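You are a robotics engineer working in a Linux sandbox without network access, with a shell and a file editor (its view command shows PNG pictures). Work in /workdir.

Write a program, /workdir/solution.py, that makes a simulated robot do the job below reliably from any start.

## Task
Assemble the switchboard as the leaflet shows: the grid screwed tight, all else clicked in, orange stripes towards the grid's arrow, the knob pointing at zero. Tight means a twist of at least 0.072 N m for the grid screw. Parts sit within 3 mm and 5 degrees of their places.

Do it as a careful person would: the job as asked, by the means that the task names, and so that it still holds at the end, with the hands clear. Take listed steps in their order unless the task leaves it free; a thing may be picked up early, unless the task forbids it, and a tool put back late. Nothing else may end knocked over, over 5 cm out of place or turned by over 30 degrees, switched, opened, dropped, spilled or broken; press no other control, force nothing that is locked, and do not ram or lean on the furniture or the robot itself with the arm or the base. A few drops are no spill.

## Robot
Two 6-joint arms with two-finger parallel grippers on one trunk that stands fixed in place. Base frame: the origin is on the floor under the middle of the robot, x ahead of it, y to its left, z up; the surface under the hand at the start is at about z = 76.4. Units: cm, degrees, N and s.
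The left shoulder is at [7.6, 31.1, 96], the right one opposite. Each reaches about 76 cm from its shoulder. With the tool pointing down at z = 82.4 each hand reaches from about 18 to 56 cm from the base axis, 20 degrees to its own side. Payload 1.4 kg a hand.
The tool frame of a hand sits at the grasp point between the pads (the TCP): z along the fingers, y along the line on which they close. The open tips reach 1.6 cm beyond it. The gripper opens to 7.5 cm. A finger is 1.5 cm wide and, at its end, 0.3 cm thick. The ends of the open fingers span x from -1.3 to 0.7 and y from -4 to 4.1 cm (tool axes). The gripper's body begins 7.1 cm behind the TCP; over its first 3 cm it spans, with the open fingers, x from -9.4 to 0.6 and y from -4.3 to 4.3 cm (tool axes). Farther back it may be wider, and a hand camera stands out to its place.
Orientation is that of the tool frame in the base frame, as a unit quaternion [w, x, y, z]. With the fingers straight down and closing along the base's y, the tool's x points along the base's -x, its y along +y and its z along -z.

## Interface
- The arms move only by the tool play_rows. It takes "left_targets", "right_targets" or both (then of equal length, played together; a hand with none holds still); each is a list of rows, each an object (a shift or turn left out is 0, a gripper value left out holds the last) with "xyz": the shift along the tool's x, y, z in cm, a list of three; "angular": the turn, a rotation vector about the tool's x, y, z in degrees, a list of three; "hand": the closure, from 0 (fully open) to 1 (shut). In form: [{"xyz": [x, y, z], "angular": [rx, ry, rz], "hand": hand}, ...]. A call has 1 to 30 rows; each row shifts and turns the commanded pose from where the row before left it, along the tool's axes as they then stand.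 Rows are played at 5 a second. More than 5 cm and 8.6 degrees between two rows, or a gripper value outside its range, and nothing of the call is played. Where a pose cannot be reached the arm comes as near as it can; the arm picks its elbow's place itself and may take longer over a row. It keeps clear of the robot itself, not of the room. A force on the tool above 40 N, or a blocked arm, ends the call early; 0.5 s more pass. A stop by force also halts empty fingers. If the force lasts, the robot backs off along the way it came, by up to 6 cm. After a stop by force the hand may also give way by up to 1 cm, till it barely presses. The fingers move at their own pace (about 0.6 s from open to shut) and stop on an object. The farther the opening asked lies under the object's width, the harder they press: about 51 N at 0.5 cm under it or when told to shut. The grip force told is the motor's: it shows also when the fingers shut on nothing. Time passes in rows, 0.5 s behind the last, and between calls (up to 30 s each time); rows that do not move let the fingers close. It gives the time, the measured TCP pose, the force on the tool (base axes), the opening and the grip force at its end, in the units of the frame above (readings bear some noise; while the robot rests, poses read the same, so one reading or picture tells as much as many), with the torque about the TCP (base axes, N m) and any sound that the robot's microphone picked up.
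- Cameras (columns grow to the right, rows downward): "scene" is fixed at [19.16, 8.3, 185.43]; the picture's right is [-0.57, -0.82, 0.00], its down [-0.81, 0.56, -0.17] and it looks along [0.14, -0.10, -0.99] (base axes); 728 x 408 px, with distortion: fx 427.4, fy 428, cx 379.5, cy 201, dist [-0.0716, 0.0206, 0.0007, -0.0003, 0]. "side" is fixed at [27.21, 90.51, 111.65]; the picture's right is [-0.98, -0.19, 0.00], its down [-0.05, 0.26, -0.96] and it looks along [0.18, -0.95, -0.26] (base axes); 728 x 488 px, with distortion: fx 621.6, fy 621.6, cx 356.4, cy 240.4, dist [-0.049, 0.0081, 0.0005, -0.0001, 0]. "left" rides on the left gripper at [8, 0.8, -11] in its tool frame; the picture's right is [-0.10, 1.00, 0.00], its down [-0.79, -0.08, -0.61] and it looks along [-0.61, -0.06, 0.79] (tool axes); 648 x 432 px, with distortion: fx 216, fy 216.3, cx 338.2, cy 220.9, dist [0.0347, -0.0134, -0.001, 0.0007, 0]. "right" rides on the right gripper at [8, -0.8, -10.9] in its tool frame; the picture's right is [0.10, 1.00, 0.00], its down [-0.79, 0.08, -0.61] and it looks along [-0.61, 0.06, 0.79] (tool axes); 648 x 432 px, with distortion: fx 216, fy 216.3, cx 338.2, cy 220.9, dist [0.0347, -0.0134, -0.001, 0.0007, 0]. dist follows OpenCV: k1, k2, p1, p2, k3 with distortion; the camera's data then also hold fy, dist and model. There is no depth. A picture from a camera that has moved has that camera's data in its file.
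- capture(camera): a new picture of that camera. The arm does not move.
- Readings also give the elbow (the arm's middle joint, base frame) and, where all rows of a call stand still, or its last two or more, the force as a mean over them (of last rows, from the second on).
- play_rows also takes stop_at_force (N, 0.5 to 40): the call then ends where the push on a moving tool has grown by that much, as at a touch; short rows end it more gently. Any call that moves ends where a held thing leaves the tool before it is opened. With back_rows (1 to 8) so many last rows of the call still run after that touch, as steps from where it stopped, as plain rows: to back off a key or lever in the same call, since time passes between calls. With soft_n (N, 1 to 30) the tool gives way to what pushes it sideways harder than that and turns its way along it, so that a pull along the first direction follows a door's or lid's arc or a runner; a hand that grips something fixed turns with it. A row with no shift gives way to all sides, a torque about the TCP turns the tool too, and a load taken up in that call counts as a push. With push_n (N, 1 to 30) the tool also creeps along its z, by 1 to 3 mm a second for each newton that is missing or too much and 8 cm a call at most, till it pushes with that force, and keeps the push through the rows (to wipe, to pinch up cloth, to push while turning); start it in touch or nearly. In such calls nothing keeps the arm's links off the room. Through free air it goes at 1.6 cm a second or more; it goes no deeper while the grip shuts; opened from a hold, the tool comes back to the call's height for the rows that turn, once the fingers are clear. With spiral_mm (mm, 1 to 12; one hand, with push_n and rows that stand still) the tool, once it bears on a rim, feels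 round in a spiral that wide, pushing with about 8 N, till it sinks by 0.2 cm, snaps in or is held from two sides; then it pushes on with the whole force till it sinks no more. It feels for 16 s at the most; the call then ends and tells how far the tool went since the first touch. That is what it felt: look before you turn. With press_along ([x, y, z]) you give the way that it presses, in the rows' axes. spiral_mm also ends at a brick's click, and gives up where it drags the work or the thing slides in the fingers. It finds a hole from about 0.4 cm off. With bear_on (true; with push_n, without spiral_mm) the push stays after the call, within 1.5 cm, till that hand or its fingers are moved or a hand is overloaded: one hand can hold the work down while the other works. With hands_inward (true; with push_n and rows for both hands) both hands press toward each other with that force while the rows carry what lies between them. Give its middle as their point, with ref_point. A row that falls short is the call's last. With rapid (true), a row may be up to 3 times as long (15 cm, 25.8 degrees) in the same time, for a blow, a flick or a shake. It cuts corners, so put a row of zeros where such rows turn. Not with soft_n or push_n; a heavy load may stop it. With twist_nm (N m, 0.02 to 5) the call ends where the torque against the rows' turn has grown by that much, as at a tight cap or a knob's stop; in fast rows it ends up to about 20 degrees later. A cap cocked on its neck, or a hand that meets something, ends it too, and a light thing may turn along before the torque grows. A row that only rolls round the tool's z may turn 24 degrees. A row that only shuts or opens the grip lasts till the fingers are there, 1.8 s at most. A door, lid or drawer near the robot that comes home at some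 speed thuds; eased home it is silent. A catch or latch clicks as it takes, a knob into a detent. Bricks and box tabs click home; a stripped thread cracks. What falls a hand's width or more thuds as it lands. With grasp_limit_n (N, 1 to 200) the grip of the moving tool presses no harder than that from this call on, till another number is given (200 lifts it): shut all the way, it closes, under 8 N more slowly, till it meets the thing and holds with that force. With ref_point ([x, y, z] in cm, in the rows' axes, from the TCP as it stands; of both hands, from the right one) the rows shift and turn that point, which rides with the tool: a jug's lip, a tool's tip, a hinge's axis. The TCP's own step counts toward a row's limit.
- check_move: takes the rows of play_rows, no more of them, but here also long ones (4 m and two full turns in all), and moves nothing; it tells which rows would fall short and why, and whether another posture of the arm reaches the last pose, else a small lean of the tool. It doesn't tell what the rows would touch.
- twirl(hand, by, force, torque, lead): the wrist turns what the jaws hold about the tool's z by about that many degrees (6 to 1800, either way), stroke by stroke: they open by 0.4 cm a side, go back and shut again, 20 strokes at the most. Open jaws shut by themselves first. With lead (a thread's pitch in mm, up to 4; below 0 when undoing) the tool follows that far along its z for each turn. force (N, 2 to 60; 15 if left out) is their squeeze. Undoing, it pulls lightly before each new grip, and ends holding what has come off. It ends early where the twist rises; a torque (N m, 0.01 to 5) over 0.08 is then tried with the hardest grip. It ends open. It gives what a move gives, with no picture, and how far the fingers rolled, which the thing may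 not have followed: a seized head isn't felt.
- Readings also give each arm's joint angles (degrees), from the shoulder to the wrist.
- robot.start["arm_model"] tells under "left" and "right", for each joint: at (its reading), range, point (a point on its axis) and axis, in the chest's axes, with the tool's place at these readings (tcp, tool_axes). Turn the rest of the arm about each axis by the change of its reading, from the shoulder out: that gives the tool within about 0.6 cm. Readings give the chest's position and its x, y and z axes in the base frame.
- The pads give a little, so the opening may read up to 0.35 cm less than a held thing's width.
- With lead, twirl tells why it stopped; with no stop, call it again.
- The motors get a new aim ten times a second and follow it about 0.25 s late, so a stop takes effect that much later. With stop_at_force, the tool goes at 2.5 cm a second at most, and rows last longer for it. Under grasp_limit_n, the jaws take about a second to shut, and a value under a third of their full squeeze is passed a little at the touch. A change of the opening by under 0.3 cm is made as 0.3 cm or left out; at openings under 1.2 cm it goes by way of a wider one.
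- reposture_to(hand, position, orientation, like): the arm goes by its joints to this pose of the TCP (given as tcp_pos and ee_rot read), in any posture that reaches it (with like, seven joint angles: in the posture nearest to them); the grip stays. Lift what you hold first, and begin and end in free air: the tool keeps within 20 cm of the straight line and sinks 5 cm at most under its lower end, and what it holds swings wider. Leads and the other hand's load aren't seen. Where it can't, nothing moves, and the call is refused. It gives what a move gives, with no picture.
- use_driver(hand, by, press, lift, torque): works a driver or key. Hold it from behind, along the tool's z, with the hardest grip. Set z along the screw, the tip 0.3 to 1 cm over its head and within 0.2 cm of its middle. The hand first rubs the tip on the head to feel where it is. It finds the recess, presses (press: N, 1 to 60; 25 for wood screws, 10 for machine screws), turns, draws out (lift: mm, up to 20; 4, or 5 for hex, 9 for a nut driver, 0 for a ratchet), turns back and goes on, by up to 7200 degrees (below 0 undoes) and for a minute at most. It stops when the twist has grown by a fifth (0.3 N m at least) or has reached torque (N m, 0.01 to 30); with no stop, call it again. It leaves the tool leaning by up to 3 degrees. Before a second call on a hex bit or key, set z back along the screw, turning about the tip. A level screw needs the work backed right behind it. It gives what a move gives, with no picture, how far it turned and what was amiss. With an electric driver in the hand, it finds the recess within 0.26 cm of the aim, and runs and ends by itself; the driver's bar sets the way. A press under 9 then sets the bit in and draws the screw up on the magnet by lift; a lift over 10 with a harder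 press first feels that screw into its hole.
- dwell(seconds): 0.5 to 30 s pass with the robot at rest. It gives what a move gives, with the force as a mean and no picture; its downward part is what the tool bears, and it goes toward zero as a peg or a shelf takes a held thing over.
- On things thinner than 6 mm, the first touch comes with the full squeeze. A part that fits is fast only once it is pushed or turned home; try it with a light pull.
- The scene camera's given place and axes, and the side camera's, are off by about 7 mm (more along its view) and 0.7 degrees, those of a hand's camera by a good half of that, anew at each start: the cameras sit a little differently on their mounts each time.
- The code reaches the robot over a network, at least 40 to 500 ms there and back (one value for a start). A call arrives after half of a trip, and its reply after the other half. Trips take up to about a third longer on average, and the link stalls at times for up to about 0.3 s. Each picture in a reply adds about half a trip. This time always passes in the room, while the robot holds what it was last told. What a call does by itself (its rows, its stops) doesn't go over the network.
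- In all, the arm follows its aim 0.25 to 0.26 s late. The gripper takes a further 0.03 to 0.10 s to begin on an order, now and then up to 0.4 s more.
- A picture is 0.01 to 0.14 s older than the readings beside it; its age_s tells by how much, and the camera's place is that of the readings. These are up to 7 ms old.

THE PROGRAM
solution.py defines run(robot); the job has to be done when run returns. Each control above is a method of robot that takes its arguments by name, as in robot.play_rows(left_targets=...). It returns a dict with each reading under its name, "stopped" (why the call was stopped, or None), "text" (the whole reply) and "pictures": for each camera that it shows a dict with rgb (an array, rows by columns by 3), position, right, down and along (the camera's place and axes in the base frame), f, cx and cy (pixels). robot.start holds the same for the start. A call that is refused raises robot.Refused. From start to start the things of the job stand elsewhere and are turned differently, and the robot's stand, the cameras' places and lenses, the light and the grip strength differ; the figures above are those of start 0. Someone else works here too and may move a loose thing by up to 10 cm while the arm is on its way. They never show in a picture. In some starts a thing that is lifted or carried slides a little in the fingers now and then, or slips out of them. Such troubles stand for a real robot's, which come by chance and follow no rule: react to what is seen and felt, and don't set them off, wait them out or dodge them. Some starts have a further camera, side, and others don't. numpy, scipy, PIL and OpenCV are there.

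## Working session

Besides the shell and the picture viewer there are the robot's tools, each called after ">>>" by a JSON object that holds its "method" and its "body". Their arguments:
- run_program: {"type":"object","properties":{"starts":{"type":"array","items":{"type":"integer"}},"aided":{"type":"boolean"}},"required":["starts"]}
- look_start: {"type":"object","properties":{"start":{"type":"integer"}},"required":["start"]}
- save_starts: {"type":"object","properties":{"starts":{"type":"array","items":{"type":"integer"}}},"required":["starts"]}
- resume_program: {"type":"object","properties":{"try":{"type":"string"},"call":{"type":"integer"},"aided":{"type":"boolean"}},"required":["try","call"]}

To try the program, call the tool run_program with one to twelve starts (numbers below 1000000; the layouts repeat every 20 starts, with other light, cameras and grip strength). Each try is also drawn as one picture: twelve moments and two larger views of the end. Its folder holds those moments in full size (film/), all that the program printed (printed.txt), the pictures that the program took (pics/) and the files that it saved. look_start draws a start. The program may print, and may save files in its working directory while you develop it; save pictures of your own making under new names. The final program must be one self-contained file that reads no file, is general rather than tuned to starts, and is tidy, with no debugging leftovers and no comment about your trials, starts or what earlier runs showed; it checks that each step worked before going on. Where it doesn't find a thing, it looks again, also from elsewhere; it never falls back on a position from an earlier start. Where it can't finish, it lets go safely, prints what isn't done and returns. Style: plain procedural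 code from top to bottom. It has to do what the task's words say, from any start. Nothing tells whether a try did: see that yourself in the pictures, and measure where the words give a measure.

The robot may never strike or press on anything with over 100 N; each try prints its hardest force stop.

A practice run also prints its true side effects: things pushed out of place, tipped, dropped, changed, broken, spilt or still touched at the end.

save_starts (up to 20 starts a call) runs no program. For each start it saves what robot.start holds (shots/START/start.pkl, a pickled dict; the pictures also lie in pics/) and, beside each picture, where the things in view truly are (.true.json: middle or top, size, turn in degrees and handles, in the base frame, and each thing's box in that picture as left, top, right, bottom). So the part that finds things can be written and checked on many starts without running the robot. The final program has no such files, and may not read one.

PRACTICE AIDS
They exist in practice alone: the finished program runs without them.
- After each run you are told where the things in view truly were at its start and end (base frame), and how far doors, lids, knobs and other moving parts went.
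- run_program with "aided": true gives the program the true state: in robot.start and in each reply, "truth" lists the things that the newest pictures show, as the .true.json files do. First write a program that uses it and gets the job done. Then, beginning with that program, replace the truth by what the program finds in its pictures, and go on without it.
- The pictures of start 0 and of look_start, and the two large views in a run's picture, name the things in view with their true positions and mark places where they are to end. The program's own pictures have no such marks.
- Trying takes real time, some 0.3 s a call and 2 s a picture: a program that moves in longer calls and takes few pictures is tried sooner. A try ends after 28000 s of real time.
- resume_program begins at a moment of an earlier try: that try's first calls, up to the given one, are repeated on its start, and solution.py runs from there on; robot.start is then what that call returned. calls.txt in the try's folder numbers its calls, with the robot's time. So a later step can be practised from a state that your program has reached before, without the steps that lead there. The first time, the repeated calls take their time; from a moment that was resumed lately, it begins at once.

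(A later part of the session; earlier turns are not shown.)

>>> {"method": "run_program", "body": {"starts": [0,20,40,60,2,22,42,62,7,27,47,67], "aided": true}}

```text
start 0: the program ran to its end; ended at 537 s after 319 calls; force stops 0; side effects: none; picture: runs/055_start0/film.png
truly, at the start (base frame, cm): surface box middle [44.5, 7.0, 79.1], turned -90.0 degrees; module grid middle [58.0, 31.5, 78.8], turned -90.0 degrees; grid screw middle [63.5, 2.2, 78.1], turned -90.0 degrees; grid screw middle [63.5, -2.2, 78.1], turned -90.0 degrees; rocker switch module middle [43.0, 22.0, 79.0], turned -90.0 degrees; rocker switch module middle [43.0, 27.8, 79.0], turned -90.0 degrees; rocker switch module middle [43.0, 33.6, 79.0], turned -90.0 degrees; rocker switch module middle [43.0, 39.4, 79.0], turned -90.0 degrees; red indicator module middle [32.1, -28.2, 78.3], turned 180.0 degrees; black fuse module middle [38.6, -22.4, 78.5], turned -3.0 degrees; three-pin module middle [28.7, -17.8, 77.8], turned 57.0 degrees; fan regulator module middle [46.2, -22.0, 79.1], turned -90.0 degrees; regulator knob middle [46.6, -14.4, 78.1], turned -170.0 degrees; face plate middle [58.5, -18.5, 78.7], turned -90.0 degrees; yellow t-shirt middle [37.6, -57.8, 77.5], its own corners (two of the hem, then the upper outer ends) [[48.6, -55.0, 77.7], [48.5, -62.5, 77.2], [40.6, -64.4, 77.3], [40.6, -51.4, 77.5]], the middle of its top edge [48.8, -57.3, 77.3], 29% lying open; right tool box catch middle [63.8, -57.7, 89.6], turned to 0.0 degrees (shut 0.0, open 100.0)
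truly, at the end (base frame, cm): surface box middle [45.8, 8.5, 79.1], turned -89.0 degrees; module grid middle [45.8, 8.6, 81.1], turned -89.0 degrees; grid screw middle [45.7, 16.3, 80.8], turned -50.0 degrees; grid screw middle [45.9, 0.7, 80.8], turned -68.0 degrees; rocker switch module middle [43.0, 22.0, 79.0], turned -90.0 degrees; rocker switch module middle [43.0, 27.8, 79.0], turned -90.0 degrees; rocker switch module middle [43.0, 33.6, 79.0], turned -90.0 degrees; rocker switch module middle [43.0, 39.4, 79.0], turned -90.0 degrees; red indicator module middle [32.0, -28.2, 78.3], turned 180.0 degrees; black fuse module middle [38.6, -22.4, 78.5], turned -3.0 degrees; three-pin module middle [28.7, -17.8, 77.8], turned 57.0 degrees; fan regulator module middle [46.2, -22.0, 79.1], turned -90.0 degrees; regulator knob middle [46.6, -14.4, 78.1], turned -170.0 degrees; face plate middle [58.5, -18.5, 78.7], turned -90.0 degrees; yellow t-shirt middle [37.6, -57.8, 77.5], its own corners (two of the hem, then the upper outer ends) [[48.6, -55.0, 77.7], [48.5, -62.5, 77.2], [40.6, -64.4, 77.3], [40.6, -51.4, 77.5]], the middle of its top edge [48.8, -57.3, 77.3], 29% lying open; switchboard kit board middle [50.0, 7.0, 77.2], turned -90.0 degrees
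truly, parts that move: right tool box catch turns from 0 (shut) to 100 (open) degrees: 0 at the start, 0 to 0 on the way, 0 at the end

start 20: the program ran to its end; ended at 485 s after 274 calls; force stops 0; side effects: none; picture: runs/055_start20/film.png
truly, at the start (base frame, cm): surface box middle [44.5, 7.0, 79.1], turned -90.0 degrees; module grid middle [58.0, 31.5, 78.8], turned -90.0 degrees; grid screw middle [63.5, 2.2, 78.1], turned -90.0 degrees; grid screw middle [63.5, -2.2, 78.1], turned -90.0 degrees; rocker switch module middle [43.0, 22.0, 79.0], turned -90.0 degrees; rocker switch module middle [43.0, 27.8, 79.0], turned -90.0 degrees; rocker switch module middle [43.0, 33.6, 79.0], turned -90.0 degrees; rocker switch module middle [43.0, 39.4, 79.0], turned -90.0 degrees; red indicator module middle [32.1, -28.2, 78.3], turned 180.0 degrees; black fuse module middle [38.6, -22.4, 78.5], turned -3.0 degrees; three-pin module middle [28.7, -17.8, 77.8], turned 57.0 degrees; fan regulator module middle [46.2, -22.0, 79.1], turned -90.0 degrees; regulator knob middle [46.6, -14.4, 78.1], turned -170.0 degrees; face plate middle [58.5, -18.5, 78.7], turned -90.0 degrees; switchboard kit board middle [50.0, 7.0, 77.2], turned -90.0 degrees; cross screwdriver middle [57.5, 6.9, 78.8], turned -90.0 degrees
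truly, at the end (base frame, cm): surface box middle [45.8, 8.0, 79.1], turned -90.0 degrees; module grid middle [45.8, 8.1, 81.1], turned -91.0 degrees; grid screw middle [45.8, 0.2, 80.8], turned -52.0 degrees; grid screw middle [45.7, 15.7, 81.0], turned -80.0 degrees; rocker switch module middle [43.0, 22.0, 79.0], turned -90.0 degrees; rocker switch module middle [43.0, 27.8, 79.0], turned -90.0 degrees; rocker switch module middle [43.0, 33.6, 79.0], turned -90.0 degrees; rocker switch module middle [43.0, 39.4, 79.0], turned -90.0 degrees; red indicator module middle [32.0, -28.2, 78.3], turned 180.0 degrees; black fuse module middle [38.6, -22.4, 78.5], turned -3.0 degrees; three-pin module middle [28.7, -17.8, 77.8], turned 57.0 degrees; fan regulator module middle [46.2, -22.0, 79.1], turned -90.0 degrees; regulator knob middle [46.6, -14.4, 78.1], turned -170.0 degrees; face plate middle [58.5, -18.5, 78.7], turned -90.0 degrees; yellow t-shirt middle [37.6, -57.8, 77.5], its own corners (two of the hem, then the upper outer ends) [[48.6, -55.0, 77.7], [48.5, -62.5, 77.2], [40.6, -64.4, 77.3], [40.6, -51.4, 77.5]], the middle of its top edge [48.8, -57.3, 77.3], 29% lying open; switchboard kit board middle [50.0, 7.0, 77.2], turned -90.0 degrees
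truly, parts that move: right tool box catch turns from 0 (shut) to 100 (open) degrees: 0 at the start, 0 to 0 on the way, 0 at the end

start 40: the program ran to its end; ended at 380 s after 230 calls; force stops 0; side effects: none; picture: runs/055_start40/film.png
truly, at the start (base frame, cm): surface box middle [44.5, 7.0, 79.1], turned -90.0 degrees; module grid middle [58.0, 31.5, 78.8], turned -90.0 degrees; grid screw middle [63.5, 2.2, 78.1], turned -90.0 degrees; grid screw middle [63.5, -2.2, 78.1], turned -90.0 degrees; rocker switch module middle [43.0, 22.0, 79.0], turned -90.0 degrees; rocker switch module middle [43.0, 27.8, 79.0], turned -90.0 degrees; rocker switch module middle [43.0, 33.6, 79.0], turned -90.0 degrees; rocker switch module middle [43.0, 39.4, 79.0], turned -90.0 degrees; red indicator module middle [32.1, -28.2, 78.3], turned 180.0 degrees; black fuse module middle [38.6, -22.4, 78.5], turned -3.0 degrees; three-pin module middle [28.7, -17.8, 77.8], turned 57.0 degrees; fan regulator module middle [46.2, -22.0, 79.1], turned -90.0 degrees; regulator knob middle [46.6, -14.4, 78.1], turned -170.0 degrees; face plate middle [58.5, -18.5, 78.7], turned -90.0 degrees; yellow t-shirt middle [37.6, -57.8, 77.5], its own corners (two of the hem, then the upper outer ends) [[48.6, -55.0, 77.7], [48.5, -62.5, 77.2], [40.6, -64.4, 77.3], [40.6, -51.4, 77.5]], the middle of its top edge [48.8, -57.3, 77.3], 29% lying open; switchboard kit board middle [50.0, 7.0, 77.2], turned -90.0 degrees
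truly, at the end (base frame, cm): surface box middle [44.5, 8.8, 79.1], turned -86.0 degrees; module grid middle [44.4, 8.9, 81.1], turned -86.0 degrees; grid screw middle [45.1, 1.0, 80.8], turned -31.0 degrees; grid screw middle [43.7, 16.2, 81.1], turned 11.0 degrees; rocker switch module middle [43.0, 22.0, 79.0], turned -90.0 degrees; rocker switch module middle [43.0, 27.8, 79.0], turned -90.0 degrees; rocker switch module middle [43.0, 33.6, 79.0], turned -90.0 degrees; rocker switch module middle [43.0, 39.4, 79.0], turned -90.0 degrees; red indicator module middle [32.0, -28.2, 78.3], turned 180.0 degrees; black fuse module middle [38.6, -22.4, 78.5], turned -3.0 degrees; three-pin module middle [28.7, -17.8, 77.8], turned 57.0 degrees; fan regulator module middle [46.2, -22.0, 79.1], turned -90.0 degrees; regulator knob middle [46.6, -14.4, 78.1], turned -170.0 degrees; face plate middle [58.5, -18.5, 78.7], turned -90.0 degrees; yellow t-shirt middle [37.6, -57.8, 77.5], its own corners (two of the hem, then the upper outer ends) [[48.6, -55.0, 77.7], [48.5, -62.5, 77.2], [40.6, -64.4, 77.3], [40.6, -51.4, 77.5]], the middle of its top edge [48.8, -57.3, 77.3], 29% lying open; switchboard kit board middle [50.0, 7.0, 77.2], turned -90.0 degrees
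truly, parts that move: right tool box catch turns from 0 (shut) to 100 (open) degrees: 0 at the start, 0 to 0 on the way, 0 at the end

start 60: the program ran to its end; ended at 529 s after 253 calls; force stops 0; side effects: none; picture: runs/055_start60/film.png
truly, at the start (base frame, cm): surface box middle [44.5, 7.0, 79.1], turned -90.0 degrees; module grid middle [58.0, 31.5, 78.8], turned -90.0 degrees; grid screw middle [63.5, 2.2, 78.1], turned -90.0 degrees; grid screw middle [63.5, -2.2, 78.1], turned -90.0 degrees; rocker switch module middle [43.0, 22.0, 79.0], turned -90.0 degrees; rocker switch module middle [43.0, 27.8, 79.0], turned -90.0 degrees; rocker switch module middle [43.0, 33.6, 79.0], turned -90.0 degrees; rocker switch module middle [43.0, 39.4, 79.0], turned -90.0 degrees; red indicator module middle [32.1, -28.2, 78.3], turned 180.0 degrees; black fuse module middle [38.6, -22.4, 78.5], turned -3.0 degrees; three-pin module middle [28.7, -17.8, 77.8], turned 57.0 degrees; fan regulator module middle [46.2, -22.0, 79.1], turned -90.0 degrees; regulator knob middle [46.6, -14.4, 78.1], turned -170.0 degrees; face plate middle [58.5, -18.5, 78.7], turned -90.0 degrees; yellow t-shirt middle [37.7, -57.7, 77.5], its own corners (two of the hem, then the upper outer ends) [[48.6, -55.0, 77.7], [48.5, -62.5, 77.2], [40.6, -64.4, 77.3], [40.6, -51.4, 77.5]], the middle of its top edge [48.8, -57.3, 77.3], 29% lying open; switchboard kit board middle [50.0, 7.0, 77.2], turned -90.0 degrees
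truly, at the end (base frame, cm): surface box middle [45.6, 8.6, 79.1], turned -89.0 degrees; module grid middle [45.7, 8.7, 81.1], turned -89.0 degrees; grid screw middle [45.6, 16.4, 80.8], turned -48.0 degrees; grid screw middle [45.7, 0.8, 80.8], turned -23.0 degrees; rocker switch module middle [43.0, 22.0, 79.0], turned -90.0 degrees; rocker switch module middle [43.0, 27.8, 79.0], turned -90.0 degrees; rocker switch module middle [43.0, 33.6, 79.0], turned -90.0 degrees; rocker switch module middle [43.0, 39.4, 79.0], turned -90.0 degrees; red indicator module middle [32.0, -28.2, 78.3], turned 180.0 degrees; black fuse module middle [38.6, -22.4, 78.5], turned -3.0 degrees; three-pin module middle [28.7, -17.8, 77.8], turned 57.0 degrees; fan regulator module middle [46.2, -22.0, 79.1], turned -90.0 degrees; regulator knob middle [46.6, -14.4, 78.1], turned -170.0 degrees; face plate middle [58.5, -18.5, 78.7], turned -90.0 degrees; yellow t-shirt middle [37.7, -57.7, 77.5], its own corners (two of the hem, then the upper outer ends) [[48.6, -55.0, 77.7], [48.5, -62.5, 77.2], [40.6, -64.4, 77.3], [40.6, -51.4, 77.5]], the middle of its top edge [48.8, -57.3, 77.3], 29% lying open; switchboard kit board middle [50.0, 7.0, 77.2], turned -90.0 degrees
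truly, parts that move: right tool box catch turns from 0 (shut) to 100 (open) degrees: 0 at the start, 0 to 0 on the way, 0 at the end

start 2: the program ran to its end; ended at 404 s after 230 calls; force stops 0; side effects: none; picture: runs/055_start2/film.png
truly, at the start (base frame, cm): surface box middle [44.0, -11.6, 79.1], turned -89.0 degrees; module grid middle [57.0, 13.2, 78.8], turned -89.0 degrees; grid screw middle [63.1, -16.0, 78.1], turned -89.0 degrees; grid screw middle [63.2, -20.4, 78.1], turned -89.0 degrees; rocker switch module middle [42.2, 3.4, 79.0], turned -89.0 degrees; rocker switch module middle [42.1, 9.2, 79.0], turned -89.0 degrees; rocker switch module middle [42.0, 15.0, 79.0], turned -89.0 degrees; rocker switch module middle [41.8, 20.8, 79.0], turned -89.0 degrees; red indicator module middle [32.9, -29.2, 78.5], turned 148.0 degrees; black fuse module middle [45.7, -42.1, 78.5], turned 67.0 degrees; three-pin module middle [42.9, -35.2, 78.7], turned -45.0 degrees; fan regulator module middle [31.6, -46.0, 78.8], turned 164.0 degrees; regulator knob middle [40.8, -28.3, 78.1], turned 78.0 degrees; face plate middle [58.5, -36.8, 78.7], turned -89.0 degrees; switchboard kit board middle [49.5, -11.5, 77.2], turned -89.0 degrees; cross screwdriver middle [57.0, -11.4, 78.8], turned -88.0 degrees
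truly, at the end (base frame, cm): surface box middle [43.8, -10.5, 79.1], turned -93.0 degrees; module grid middle [43.7, -10.4, 81.1], turned -93.0 degrees; grid screw middle [40.3, -0.2, 77.6], turned -180.0 degrees; grid screw middle [43.5, -18.3, 80.8], turned -98.0 degrees; rocker switch module middle [42.2, 3.4, 79.0], turned -89.0 degrees; rocker switch module middle [42.1, 9.2, 79.0], turned -89.0 degrees; rocker switch module middle [42.0, 15.0, 79.0], turned -89.0 degrees; rocker switch module middle [41.8, 20.8, 79.0], turned -89.0 degrees; red indicator module middle [32.9, -29.2, 78.5], turned 149.0 degrees; black fuse module middle [45.7, -42.1, 78.5], turned 67.0 degrees; three-pin module middle [43.0, -35.2, 78.7], turned -45.0 degrees; fan regulator module middle [31.5, -46.0, 78.8], turned 165.0 degrees; regulator knob middle [40.8, -28.3, 78.1], turned 78.0 degrees; face plate middle [58.5, -36.8, 78.7], turned -89.0 degrees; switchboard kit board middle [49.5, -11.5, 77.2], turned -89.0 degrees

start 22: the program ran to its end; ended at 437 s after 240 calls; force stops 0; side effects: none; picture: runs/055_start22/film.png
truly, at the start (base frame, cm): surface box middle [44.0, -11.6, 79.1], turned -89.0 degrees; module grid middle [57.0, 13.2, 78.8], turned -89.0 degrees; grid screw middle [63.1, -16.0, 78.1], turned -89.0 degrees; grid screw middle [63.2, -20.4, 78.1], turned -89.0 degrees; rocker switch module middle [42.2, 3.4, 79.0], turned -89.0 degrees; rocker switch module middle [42.1, 9.2, 79.0], turned -89.0 degrees; rocker switch module middle [42.0, 15.0, 79.0], turned -89.0 degrees; rocker switch module middle [41.8, 20.8, 79.0], turned -89.0 degrees; red indicator module middle [32.9, -29.2, 78.5], turned 148.0 degrees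; black fuse module middle [45.7, -42.1, 78.5], turned 67.0 degrees; three-pin module middle [42.9, -35.2, 78.7], turned -45.0 degrees; fan regulator module middle [31.6, -46.0, 78.8], turned 164.0 degrees; regulator knob middle [40.8, -28.3, 78.1], turned 78.0 degrees; face plate middle [58.5, -36.8, 78.7], turned -89.0 degrees; switchboard kit board middle [49.5, -11.5, 77.2], turned -89.0 degrees; cross screwdriver middle [57.0, -11.4, 78.8], turned -88.0 degrees
truly, at the end (base frame, cm): surface box middle [42.6, -9.7, 79.1], turned -89.0 degrees; module grid middle [42.6, -9.6, 81.1], turned -89.0 degrees; grid screw middle [42.8, -17.5, 80.8], turned -99.0 degrees; grid screw middle [42.4, -1.9, 80.8], turned -63.0 degrees; rocker switch module middle [42.2, 3.4, 79.0], turned -89.0 degrees; rocker switch module middle [42.1, 9.2, 79.0], turned -89.0 degrees; rocker switch module middle [42.0, 15.0, 79.0], turned -89.0 degrees; rocker switch module middle [41.8, 20.8, 79.0], turned -89.0 degrees; red indicator module middle [32.9, -29.2, 78.5], turned 149.0 degrees; black fuse module middle [45.7, -42.1, 78.5], turned 67.0 degrees; three-pin module middle [43.0, -35.2, 78.7], turned -45.0 degrees; fan regulator module middle [31.5, -46.0, 78.8], turned 165.0 degrees; regulator knob middle [40.8, -28.3, 78.1], turned 78.0 degrees; face plate middle [58.5, -36.8, 78.7], turned -89.0 degrees; switchboard kit board middle [49.5, -11.5, 77.2], turned -89.0 degrees

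start 42: the program ran to its end; ended at 447 s after 240 calls; force stops 0; side effects: none; picture: runs/055_start42/film.png
truly, at the start (base frame, cm): surface box middle [44.0, -11.6, 79.1], turned -89.0 degrees; module grid middle [57.0, 13.2, 78.8], turned -89.0 degrees; grid screw middle [63.1, -16.0, 78.1], turned -89.0 degrees; grid screw middle [63.2, -20.4, 78.1], turned -89.0 degrees; rocker switch module middle [42.2, 3.4, 79.0], turned -89.0 degrees; rocker switch module middle [42.1, 9.2, 79.0], turned -89.0 degrees; rocker switch module middle [42.0, 15.0, 79.0], turned -89.0 degrees; rocker switch module middle [41.8, 20.8, 79.0], turned -89.0 degrees; red indicator module middle [32.9, -29.2, 78.5], turned 148.0 degrees; black fuse module middle [45.7, -42.1, 78.5], turned 67.0 degrees; three-pin module middle [42.9, -35.2, 78.7], turned -45.0 degrees; fan regulator module middle [31.6, -46.0, 78.8], turned 164.0 degrees; regulator knob middle [40.8, -28.3, 78.1], turned 78.0 degrees; face plate middle [58.5, -36.8, 78.7], turned -89.0 degrees; switchboard kit board middle [49.5, -11.5, 77.2], turned -89.0 degrees; cross screwdriver middle [57.0, -11.4, 78.8], turned -88.0 degrees
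truly, at the end (base frame, cm): surface box middle [42.6, -9.9, 79.1], turned -89.0 degrees; module grid middle [42.5, -9.8, 81.1], turned -89.0 degrees; grid screw middle [42.8, -17.7, 80.8], turned -74.0 degrees; grid screw middle [42.5, -2.1, 80.8], turned -47.0 degrees; rocker switch module middle [42.2, 3.4, 79.0], turned -89.0 degrees; rocker switch module middle [42.1, 9.2, 79.0], turned -89.0 degrees; rocker switch module middle [42.0, 15.0, 79.0], turned -89.0 degrees; rocker switch module middle [41.8, 20.8, 79.0], turned -89.0 degrees; red indicator module middle [32.9, -29.2, 78.5], turned 149.0 degrees; black fuse module middle [45.7, -42.1, 78.5], turned 67.0 degrees; three-pin module middle [43.0, -35.2, 78.7], turned -45.0 degrees; fan regulator module middle [31.5, -46.0, 78.8], turned 165.0 degrees; regulator knob middle [40.8, -28.3, 78.1], turned 78.0 degrees; face plate middle [58.5, -36.8, 78.7], turned -89.0 degrees; switchboard kit board middle [49.5, -11.5, 77.2], turned -89.0 degrees

start 62: the program ran to its end; ended at 498 s after 259 calls; force stops 0; side effects: none; picture: runs/055_start62/film.png
truly, at the start (base frame, cm): surface box middle [44.0, -11.6, 79.1], turned -89.0 degrees; module grid middle [57.0, 13.2, 78.8], turned -89.0 degrees; grid screw middle [63.1, -16.0, 78.1], turned -89.0 degrees; grid screw middle [63.2, -20.4, 78.1], turned -89.0 degrees; rocker switch module middle [42.2, 3.4, 79.0], turned -89.0 degrees; rocker switch module middle [42.1, 9.2, 79.0], turned -89.0 degrees; rocker switch module middle [42.0, 15.0, 79.0], turned -89.0 degrees; rocker switch module middle [41.8, 20.8, 79.0], turned -89.0 degrees; red indicator module middle [32.9, -29.2, 78.5], turned 148.0 degrees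; black fuse module middle [45.7, -42.1, 78.5], turned 67.0 degrees; three-pin module middle [42.9, -35.2, 78.7], turned -45.0 degrees; fan regulator module middle [31.6, -46.0, 78.8], turned 164.0 degrees; regulator knob middle [40.8, -28.3, 78.1], turned 78.0 degrees; face plate middle [58.5, -36.8, 78.7], turned -89.0 degrees; switchboard kit board middle [49.5, -11.5, 77.2], turned -89.0 degrees; cross screwdriver middle [57.0, -11.4, 78.8], turned -88.0 degrees
truly, at the end (base frame, cm): surface box middle [43.1, -10.3, 79.1], turned -90.0 degrees; module grid middle [43.0, -10.2, 81.1], turned -90.0 degrees; grid screw middle [43.1, -18.1, 80.8], turned -100.0 degrees; grid screw middle [43.1, -2.5, 80.8], turned -49.0 degrees; rocker switch module middle [42.2, 3.4, 79.0], turned -89.0 degrees; rocker switch module middle [42.1, 9.2, 79.0], turned -89.0 degrees; rocker switch module middle [42.0, 15.0, 79.0], turned -89.0 degrees; rocker switch module middle [41.8, 20.8, 79.0], turned -89.0 degrees; red indicator module middle [32.9, -29.2, 78.5], turned 149.0 degrees; black fuse module middle [45.7, -42.1, 78.5], turned 67.0 degrees; three-pin module middle [43.0, -35.2, 78.7], turned -45.0 degrees; fan regulator module middle [31.5, -46.0, 78.8], turned 165.0 degrees; regulator knob middle [40.8, -28.3, 78.1], turned 78.0 degrees; face plate middle [58.5, -36.8, 78.7], turned -89.0 degrees; switchboard kit board middle [49.5, -11.5, 77.2], turned -89.0 degrees

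start 7: the program ran to its end; ended at 548 s after 300 calls; force stops 0; side effects: none; picture: runs/055_start7/film.png
truly, at the start (base frame, cm): surface box middle [39.5, 7.0, 79.1], turned -90.0 degrees; module grid middle [53.0, 31.5, 78.8], turned -90.0 degrees; grid screw middle [58.5, 2.2, 78.1], turned -90.0 degrees; grid screw middle [58.5, -2.2, 78.1], turned -90.0 degrees; rocker switch module middle [38.0, 22.0, 79.0], turned -90.0 degrees; rocker switch module middle [38.0, 27.8, 79.0], turned -90.0 degrees; rocker switch module middle [38.0, 33.6, 79.0], turned -90.0 degrees; rocker switch module middle [38.0, 39.4, 79.0], turned -90.0 degrees; red indicator module middle [25.9, -22.6, 78.1], turned 180.0 degrees; black fuse module middle [26.1, -8.4, 78.1], turned -164.0 degrees; three-pin module middle [40.7, -27.9, 78.7], turned -64.0 degrees; fan regulator module middle [35.7, -9.4, 79.1], turned 154.0 degrees; regulator knob middle [31.1, -15.7, 78.1], turned 168.0 degrees; face plate middle [53.5, -18.5, 78.7], turned -90.0 degrees; switchboard kit board middle [45.0, 7.0, 77.2], turned -90.0 degrees; cross screwdriver middle [52.5, 6.9, 78.8], turned -90.0 degrees
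truly, at the end (base frame, cm): surface box middle [40.6, 8.4, 79.1], turned -89.0 degrees; module grid middle [40.6, 8.5, 81.1], turned -89.0 degrees; grid screw middle [40.7, 0.6, 80.7], turned 53.0 degrees; grid screw middle [40.3, 16.1, 81.0], turned -80.0 degrees; rocker switch module middle [38.0, 22.0, 79.0], turned -90.0 degrees; rocker switch module middle [38.0, 27.8, 79.0], turned -90.0 degrees; rocker switch module middle [38.0, 33.6, 79.0], turned -90.0 degrees; rocker switch module middle [38.0, 39.4, 79.0], turned -90.0 degrees; red indicator module middle [25.8, -22.6, 78.1], turned 180.0 degrees; black fuse module middle [26.1, -8.4, 78.1], turned -164.0 degrees; three-pin module middle [40.7, -27.9, 78.7], turned -64.0 degrees; fan regulator module middle [35.7, -9.4, 79.1], turned 154.0 degrees; regulator knob middle [31.1, -15.7, 78.1], turned 168.0 degrees; face plate middle [53.5, -18.5, 78.7], turned -90.0 degrees; yellow t-shirt middle [32.6, -57.8, 77.5], its own corners (two of the hem, then the upper outer ends) [[43.6, -55.0, 77.7], [43.5, -62.5, 77.2], [35.6, -64.4, 77.3], [35.6, -51.4, 77.5]], the middle of its top edge [43.8, -57.3, 77.3], 29% lying open; right tool box catch middle [58.8, -57.7, 89.6], turned to 0.0 degrees (shut 0.0, open 100.0)
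truly, parts that move: right tool box catch turns from 0 (shut) to 100 (open) degrees: 0 at the start, 0 to 0 on the way, 0 at the end

start 27: the program ran to its end; ended at 482 s after 267 calls; force stops 0; side effects: none; picture: runs/055_start27/film.png
truly, at the start (base frame, cm): surface box middle [39.5, 7.0, 79.1], turned -90.0 degrees; module grid middle [53.0, 31.5, 78.8], turned -90.0 degrees; grid screw middle [58.5, 2.2, 78.1], turned -90.0 degrees; grid screw middle [58.5, -2.2, 78.1], turned -90.0 degrees; rocker switch module middle [38.0, 22.0, 79.0], turned -90.0 degrees; rocker switch module middle [38.0, 27.8, 79.0], turned -90.0 degrees; rocker switch module middle [38.0, 33.6, 79.0], turned -90.0 degrees; rocker switch module middle [38.0, 39.4, 79.0], turned -90.0 degrees; red indicator module middle [25.9, -22.6, 78.1], turned 180.0 degrees; black fuse module middle [26.1, -8.4, 78.1], turned -164.0 degrees; three-pin module middle [40.7, -27.9, 78.7], turned -64.0 degrees; fan regulator module middle [35.7, -9.4, 79.1], turned 154.0 degrees; regulator knob middle [31.1, -15.7, 78.1], turned 169.0 degrees; face plate middle [53.5, -18.5, 78.7], turned -90.0 degrees; switchboard kit board middle [45.0, 7.0, 77.2], turned -90.0 degrees; cross screwdriver middle [52.5, 7.0, 78.8], turned -90.0 degrees
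truly, at the end (base frame, cm): surface box middle [39.9, 8.2, 79.1], turned -91.0 degrees; module grid middle [39.8, 8.1, 81.1], turned -91.0 degrees; grid screw middle [39.8, 0.4, 80.8], turned -87.0 degrees; grid screw middle [40.0, 16.0, 80.7], turned 151.0 degrees; rocker switch module middle [38.0, 22.0, 79.0], turned -90.0 degrees; rocker switch module middle [38.0, 27.8, 79.0], turned -90.0 degrees; rocker switch module middle [38.0, 33.6, 79.0], turned -90.0 degrees; rocker switch module middle [38.0, 39.4, 79.0], turned -90.0 degrees; red indicator module middle [25.9, -22.6, 78.1], turned 180.0 degrees; black fuse module middle [26.1, -8.4, 78.1], turned -164.0 degrees; three-pin module middle [40.7, -27.9, 78.7], turned -64.0 degrees; fan regulator module middle [35.7, -9.4, 79.1], turned 154.0 degrees; regulator knob middle [31.1, -15.7, 78.1], turned 169.0 degrees; face plate middle [53.5, -18.5, 78.7], turned -90.0 degrees; yellow t-shirt middle [32.7, -57.7, 77.5], its own corners (two of the hem, then the upper outer ends) [[43.6, -55.0, 77.7], [43.5, -62.5, 77.2], [35.6, -64.4, 77.3], [35.6, -51.4, 77.5]], the middle of its top edge [43.8, -57.3, 77.3], 29% lying open; right tool box catch middle [58.8, -57.7, 89.6], turned to 0.0 degrees (shut 0.0, open 100.0)
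truly, parts that move: right tool box catch turns from 0 (shut) to 100 (open) degrees: 0 at the start, 0 to 0 on the way, 0 at the end

start 47: the program ran to its end; ended at 502 s after 237 calls; force stops 0; side effects: none; picture: runs/055_start47/film.png
truly, at the start (base frame, cm): surface box middle [39.5, 7.0, 79.1], turned -90.0 degrees; module grid middle [53.0, 31.5, 78.8], turned -90.0 degrees; grid screw middle [58.5, 2.2, 78.1], turned -90.0 degrees; grid screw middle [58.5, -2.2, 78.1], turned -90.0 degrees; rocker switch module middle [38.0, 22.0, 79.0], turned -90.0 degrees; rocker switch module middle [38.0, 27.8, 79.0], turned -90.0 degrees; rocker switch module middle [38.0, 33.6, 79.0], turned -90.0 degrees; rocker switch module middle [38.0, 39.4, 79.0], turned -90.0 degrees; red indicator module middle [25.9, -22.6, 78.1], turned 180.0 degrees; black fuse module middle [26.1, -8.4, 78.1], turned -164.0 degrees; three-pin module middle [40.7, -27.9, 78.7], turned -64.0 degrees; fan regulator module middle [35.7, -9.4, 79.1], turned 154.0 degrees; regulator knob middle [31.1, -15.7, 78.1], turned 168.0 degrees; face plate middle [53.5, -18.5, 78.7], turned -90.0 degrees; switchboard kit board middle [45.0, 7.0, 77.2], turned -90.0 degrees; cross screwdriver middle [52.5, 6.9, 78.8], turned -90.0 degrees
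truly, at the end (base frame, cm): surface box middle [40.4, 7.7, 79.1], turned -89.0 degrees; module grid middle [40.5, 7.8, 81.1], turned -89.0 degrees; grid screw middle [40.6, -0.1, 80.8], turned -143.0 degrees; grid screw middle [40.5, 15.2, 81.1], turned 1.0 degrees; rocker switch module middle [38.0, 22.0, 79.0], turned -90.0 degrees; rocker switch module middle [38.0, 27.8, 79.0], turned -90.0 degrees; rocker switch module middle [38.0, 33.6, 79.0], turned -90.0 degrees; rocker switch module middle [38.0, 39.4, 79.0], turned -90.0 degrees; red indicator module middle [25.9, -22.6, 78.1], turned 180.0 degrees; black fuse module middle [26.1, -8.4, 78.1], turned -164.0 degrees; three-pin module middle [40.7, -27.9, 78.7], turned -64.0 degrees; fan regulator module middle [35.7, -9.4, 79.1], turned 154.0 degrees; regulator knob middle [31.1, -15.7, 78.1], turned 168.0 degrees; face plate middle [53.5, -18.5, 78.7], turned -90.0 degrees; yellow t-shirt middle [32.6, -57.8, 77.5], its own corners (two of the hem, then the upper outer ends) [[43.6, -55.0, 77.7], [43.5, -62.5, 77.2], [35.6, -64.4, 77.3], [35.6, -51.4, 77.5]], the middle of its top edge [43.8, -57.3, 77.3], 29% lying open; right tool box catch middle [58.8, -57.7, 89.6], turned to 0.0 degrees (shut 0.0, open 100.0)
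truly, parts that move: right tool box catch turns from 0 (shut) to 100 (open) degrees: 0 at the start, 0 to 0 on the way, 0 at the end

start 67: the program ran to its end; ended at 452 s after 244 calls; force stops 0; side effects: none; picture: runs/055_start67/film.png
truly, at the start (base frame, cm): surface box middle [39.5, 7.0, 79.1], turned -90.0 degrees; module grid middle [53.0, 31.5, 78.8], turned -90.0 degrees; grid screw middle [58.5, 2.2, 78.1], turned -90.0 degrees; grid screw middle [58.5, -2.2, 78.1], turned -90.0 degrees; rocker switch module middle [38.0, 22.0, 79.0], turned -90.0 degrees; rocker switch module middle [38.0, 27.8, 79.0], turned -90.0 degrees; rocker switch module middle [38.0, 33.6, 79.0], turned -90.0 degrees; rocker switch module middle [38.0, 39.4, 79.0], turned -90.0 degrees; red indicator module middle [25.9, -22.6, 78.1], turned 180.0 degrees; black fuse module middle [26.1, -8.4, 78.1], turned -164.0 degrees; three-pin module middle [40.7, -27.9, 78.7], turned -64.0 degrees; fan regulator module middle [35.7, -9.4, 79.1], turned 154.0 degrees; regulator knob middle [31.1, -15.7, 78.1], turned 168.0 degrees; face plate middle [53.5, -18.5, 78.7], turned -90.0 degrees; switchboard kit board middle [45.0, 7.0, 77.2], turned -90.0 degrees; cross screwdriver middle [52.5, 6.9, 78.8], turned -90.0 degrees
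truly, at the end (base frame, cm): surface box middle [40.1, 9.6, 79.1], turned -91.0 degrees; module grid middle [40.0, 9.7, 81.1], turned -91.0 degrees; grid screw middle [40.0, 1.8, 80.8], turned -85.0 degrees; grid screw middle [40.2, 17.3, 80.8], turned -27.0 degrees; rocker switch module middle [38.0, 22.0, 79.0], turned -90.0 degrees; rocker switch module middle [38.0, 27.8, 79.0], turned -90.0 degrees; rocker switch module middle [38.0, 33.6, 79.0], turned -90.0 degrees; rocker switch module middle [38.0, 39.4, 79.0], turned -90.0 degrees; red indicator module middle [25.9, -22.6, 78.1], turned 180.0 degrees; black fuse module middle [26.1, -8.4, 78.1], turned -164.0 degrees; three-pin module middle [40.7, -27.9, 78.7], turned -64.0 degrees; fan regulator module middle [35.7, -9.4, 79.1], turned 154.0 degrees; regulator knob middle [31.1, -15.7, 78.1], turned 168.0 degrees; face plate middle [53.5, -18.5, 78.7], turned -90.0 degrees; yellow t-shirt middle [32.6, -57.8, 77.5], its own corners (two of the hem, then the upper outer ends) [[43.6, -55.0, 77.7], [43.5, -62.5, 77.2], [35.6, -64.4, 77.3], [35.6, -51.4, 77.5]], the middle of its top edge [43.8, -57.3, 77.3], 29% lying open; right tool box catch middle [58.8, -57.7, 89.6], turned to 0.0 degrees (shut 0.0, open 100.0)
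truly, parts that move: right tool box catch turns from 0 (shut) to 100 (open) degrees: 0 at the start, 0 to 0 on the way, 0 at the end
```

```bash
cd /workdir; cp /tmp/final_A.py solution.py; for d in runs/055_*; do echo "== $d"; grep -E "LEAN|run_in|Trace|  stroke (90|360|45|25) (True|None)" $d/log.txt | sed -E 's/ +/ /g; s/\[ /[/g' | cut -d' ' -f4- | sed -E 's/LEAN //; s/ box.*//' | tr '\n' '|' | sed 's/|0 p/\n0 p/'; echo; done
```

```text
== runs/055_start0
0 p73 [0. -0. 0.5] 0|1 p74 [0.06 0. 0.5 ] 0|2 p75 [0.06 0. 0.4 ] 0|3 p76 [0.03 0.01 0.4 ] 0|4 p77 [0.06 0. 0.3 ] 0|5 p78 [-0.07 0. 0.3 ] 0
0 p79 [0.07 -0. 0.5 ] 0|1 p80 [-0.03 -0.01 0.5 ] 0|2 p81 [-0.06 -0. 0.4 ] 0|3 p82 [-0.1 -0. 0.4] 0|4 p83 [0.1 -0. 0.3] 0|5 p84 [-0.04 -0. 0.3 ] 0|
== runs/055_start2
0 p48 [-3.61 2.86 -2.9 ] 78|stroke 90 None 0|run_in -> None|1 p52 [-3.72 2.77 -2.9 ] 78|stroke 90 None 0|run_in -> None
0 p53 [0. 0. 0.5] 0|1 p54 [0.04 -0. 0.5 ] 0|2 p55 [-0.1 -0. 0.4] 0|3 p56 [0. 0. 0.4] 0|4 p57 [0.07 -0. 0.3 ] 0|5 p58 [0.11 -0.01 0.3 ] 0|
== runs/055_start20
0 p59 [-0.1 0.2 0.5] 29|1 p60 [0.3 -0.1 0.5] 29|2 p61 [-0.1 -0.1 0.5] 26|3 p62 [0.26 0.01 0.5 ] 30|4 p63 [-0.17 -0.2 0.4 ] 33|5 p64 [-0.27 -0. 0.5 ] 28
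0 p65 [-0.03 -0.01 0.5 ] 0|1 p66 [0.07 0.1 0.5 ] 0|2 p67 [-0.06 -0. 0.4 ] 0|3 p68 [0.04 -0. 0.4 ] 0|4 p69 [-0.1 0. 0.3] 0|5 p70 [0. 0. 0.3] 0|
== runs/055_start22
0 p48 [-0.06 0. 0.5 ] 0|1 p49 [-0.03 0.01 0.5 ] 0|2 p50 [0.01 0.01 0.4 ] 0|3 p51 [0.07 0. 0.4 ] 0|4 p52 [-0.03 0.01 0.3 ] 0|5 p53 [0.01 0.01 0.3 ] 0
0 p54 [0.09 -0.02 0.5 ] 0|1 p55 [-0.01 -0.01 0.5 ] 0|2 p56 [-0.07 -0. 0.4 ] 0|3 p57 [-0.01 -0.01 0.4 ] 0|4 p58 [0.03 -0.01 0.3 ] 0|5 p59 [0.06 -0. 0.3 ] 0|
== runs/055_start27
0 p55 [0.04 0. 0.4 ] 0|1 p56 [-0.1 0. 0.4] 0|2 p57 [0. 0. 0.4] 0|3 p58 [-0.04 0. 0.3 ] 0|4 p59 [0.1 0. 0.3] 0|5 p60 [-0.04 0. 0.2 ] 0
0 p61 [0.04 -0. 0.5 ] 0|1 p62 [0.04 -0. 0.5 ] 0|2 p63 [0.04 -0. 0.4 ] 0|3 p64 [-0.1 0. 0.4] 0|4 p65 [0.04 -0. 0.3 ] 0|5 p66 [0.04 -0. 0.3 ] 0|
== runs/055_start40
0 p50 [0.25 -0.5 0.6 ] 66|stroke 90 None 0|run_in -> None|1 p54 [-0.75 -0.67 0.7 ] 78|stroke 90 None 0|run_in -> None
0 p55 [-0. 0.09 0.5 ] 0|1 p56 [-0.05 -0.02 0.5 ] 0|2 p57 [-0.05 -0.02 0.4 ] 0|3 p58 [0.05 -0.02 0.4 ] 0|4 p59 [0.05 -0.02 0.3 ] 0|5 p60 [0.05 -0.02 0.3 ] 0|
== runs/055_start42
0 p49 [0.04 0. 0.5 ] 0|1 p50 [-0.06 0. 0.5 ] 0|2 p51 [0.01 0.01 0.4 ] 0|3 p52 [0.07 0. 0.4 ] 0|4 p53 [-0.03 0.01 0.3 ] 0|5 p54 [0. -0.09 0.3 ] 0
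0 p55 [-0.01 -0.01 0.5 ] 0|1 p56 [0.03 -0.01 0.5 ] 0|2 p57 [-0.07 -0. 0.4 ] 0|3 p58 [0.03 -0.01 0.4 ] 0|4 p59 [-0.07 -0. 0.3 ] 0|5 p60 [0.06 -0. 0.3 ] 0|
== runs/055_start47
0 p50 [-0.2 -0.3 0.6] 59|stroke 90 None 0|run_in -> None|1 p54 [-0.2 -0.5 0.6] 67|stroke 90 None 0|run_in -> None
0 p55 [-0.2 0.2 0.5] 44|1 p56 [0. 0. 0.4] 0|2 p57 [0.06 -0. 0.4 ] 0|3 p58 [-0.04 -0. 0.3 ] 0|4 p59 [0. 0. 0.3] 0|5 p60 [0.06 -0. 0.3 ] 0|
== runs/055_start60
0 p50 [0.1 0. 0.5] 0|1 p51 [0.06 0. 0.5 ] 0|2 p52 [-0.04 0. 0.4 ] 0|3 p53 [-0.07 -0.1 0.4 ] 0|4 p54 [-0.04 0. 0.3 ] 0|5 p55 [0.1 0. 0.3] 0
0 p56 [-0.1 -0. 0.5] 0|1 p57 [-0.1 -0. 0.5] 0|2 p58 [0.14 0. 0.4 ] 0|3 p59 [0. 0. 0.4] 0|4 p60 [0. -0. 0.3] 0|5 p61 [-0.04 -0. 0.3 ] 0|
== runs/055_start62
0 p58 [-0.06 0. 0.5 ] 0|1 p59 [0.07 0. 0.5 ] 0|2 p60 [-0.03 0.01 0.4 ] 0|3 p61 [0.04 0. 0.4 ] 0|4 p62 [-0.06 0. 0.3 ] 0|5 p63 [0.07 0. 0.3 ] 0
0 p64 [0.03 -0.01 0.5 ] 0|1 p65 [0.06 -0. 0.5 ] 0|2 p66 [0. 0. 0.4] 0|3 p67 [-0.04 -0. 0.4 ] 0|4 p68 [-0.04 -0. 0.3 ] 0|5 p69 [0. -0. 0.3] 0|
== runs/055_start67
0 p50 [0. 0. 0.5] 0|1 p51 [0.1 -0. 0.5] 0|2 p52 [0.1 0. 0.4] 0|3 p53 [-0.04 0. 0.4 ] 0|4 p54 [0. 0. 0.3] 0|5 p55 [0. 0. 0.3] 0
0 p56 [0. 0. 0.5] 0|1 p57 [0. 0. 0.5] 0|2 p58 [-0.1 -0. 0.4] 0|3 p59 [0. 0. 0.4] 0|4 p60 [-0.06 -0. 0.3 ] 0|5 p61 [0.04 -0. 0.3 ] 0|
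== runs/055_start7
0 p63 [-0.16 0. 0.5 ] 23|1 p64 [0.44 0.09 0.6 ] 63|2 p65 [0.23 -0.1 0.5 ] 45|3 p66 [0.14 0.3 0.6 ] 59|4 p67 [-0.1 -0.2 0.5] 27|5 p68 [-0.2 -0.2 0.4] 35
0 p69 [0. 0. 0.4] 0|1 p70 [0. 0. 0.4] 0|2 p71 [0.1 -0. 0.4] 0|3 p72 [0.06 -0. 0.3 ] 0|4 p73 [-0.04 -0. 0.3 ] 0|5 p74 [-0.04 -0. 0.2 ] 0|
```

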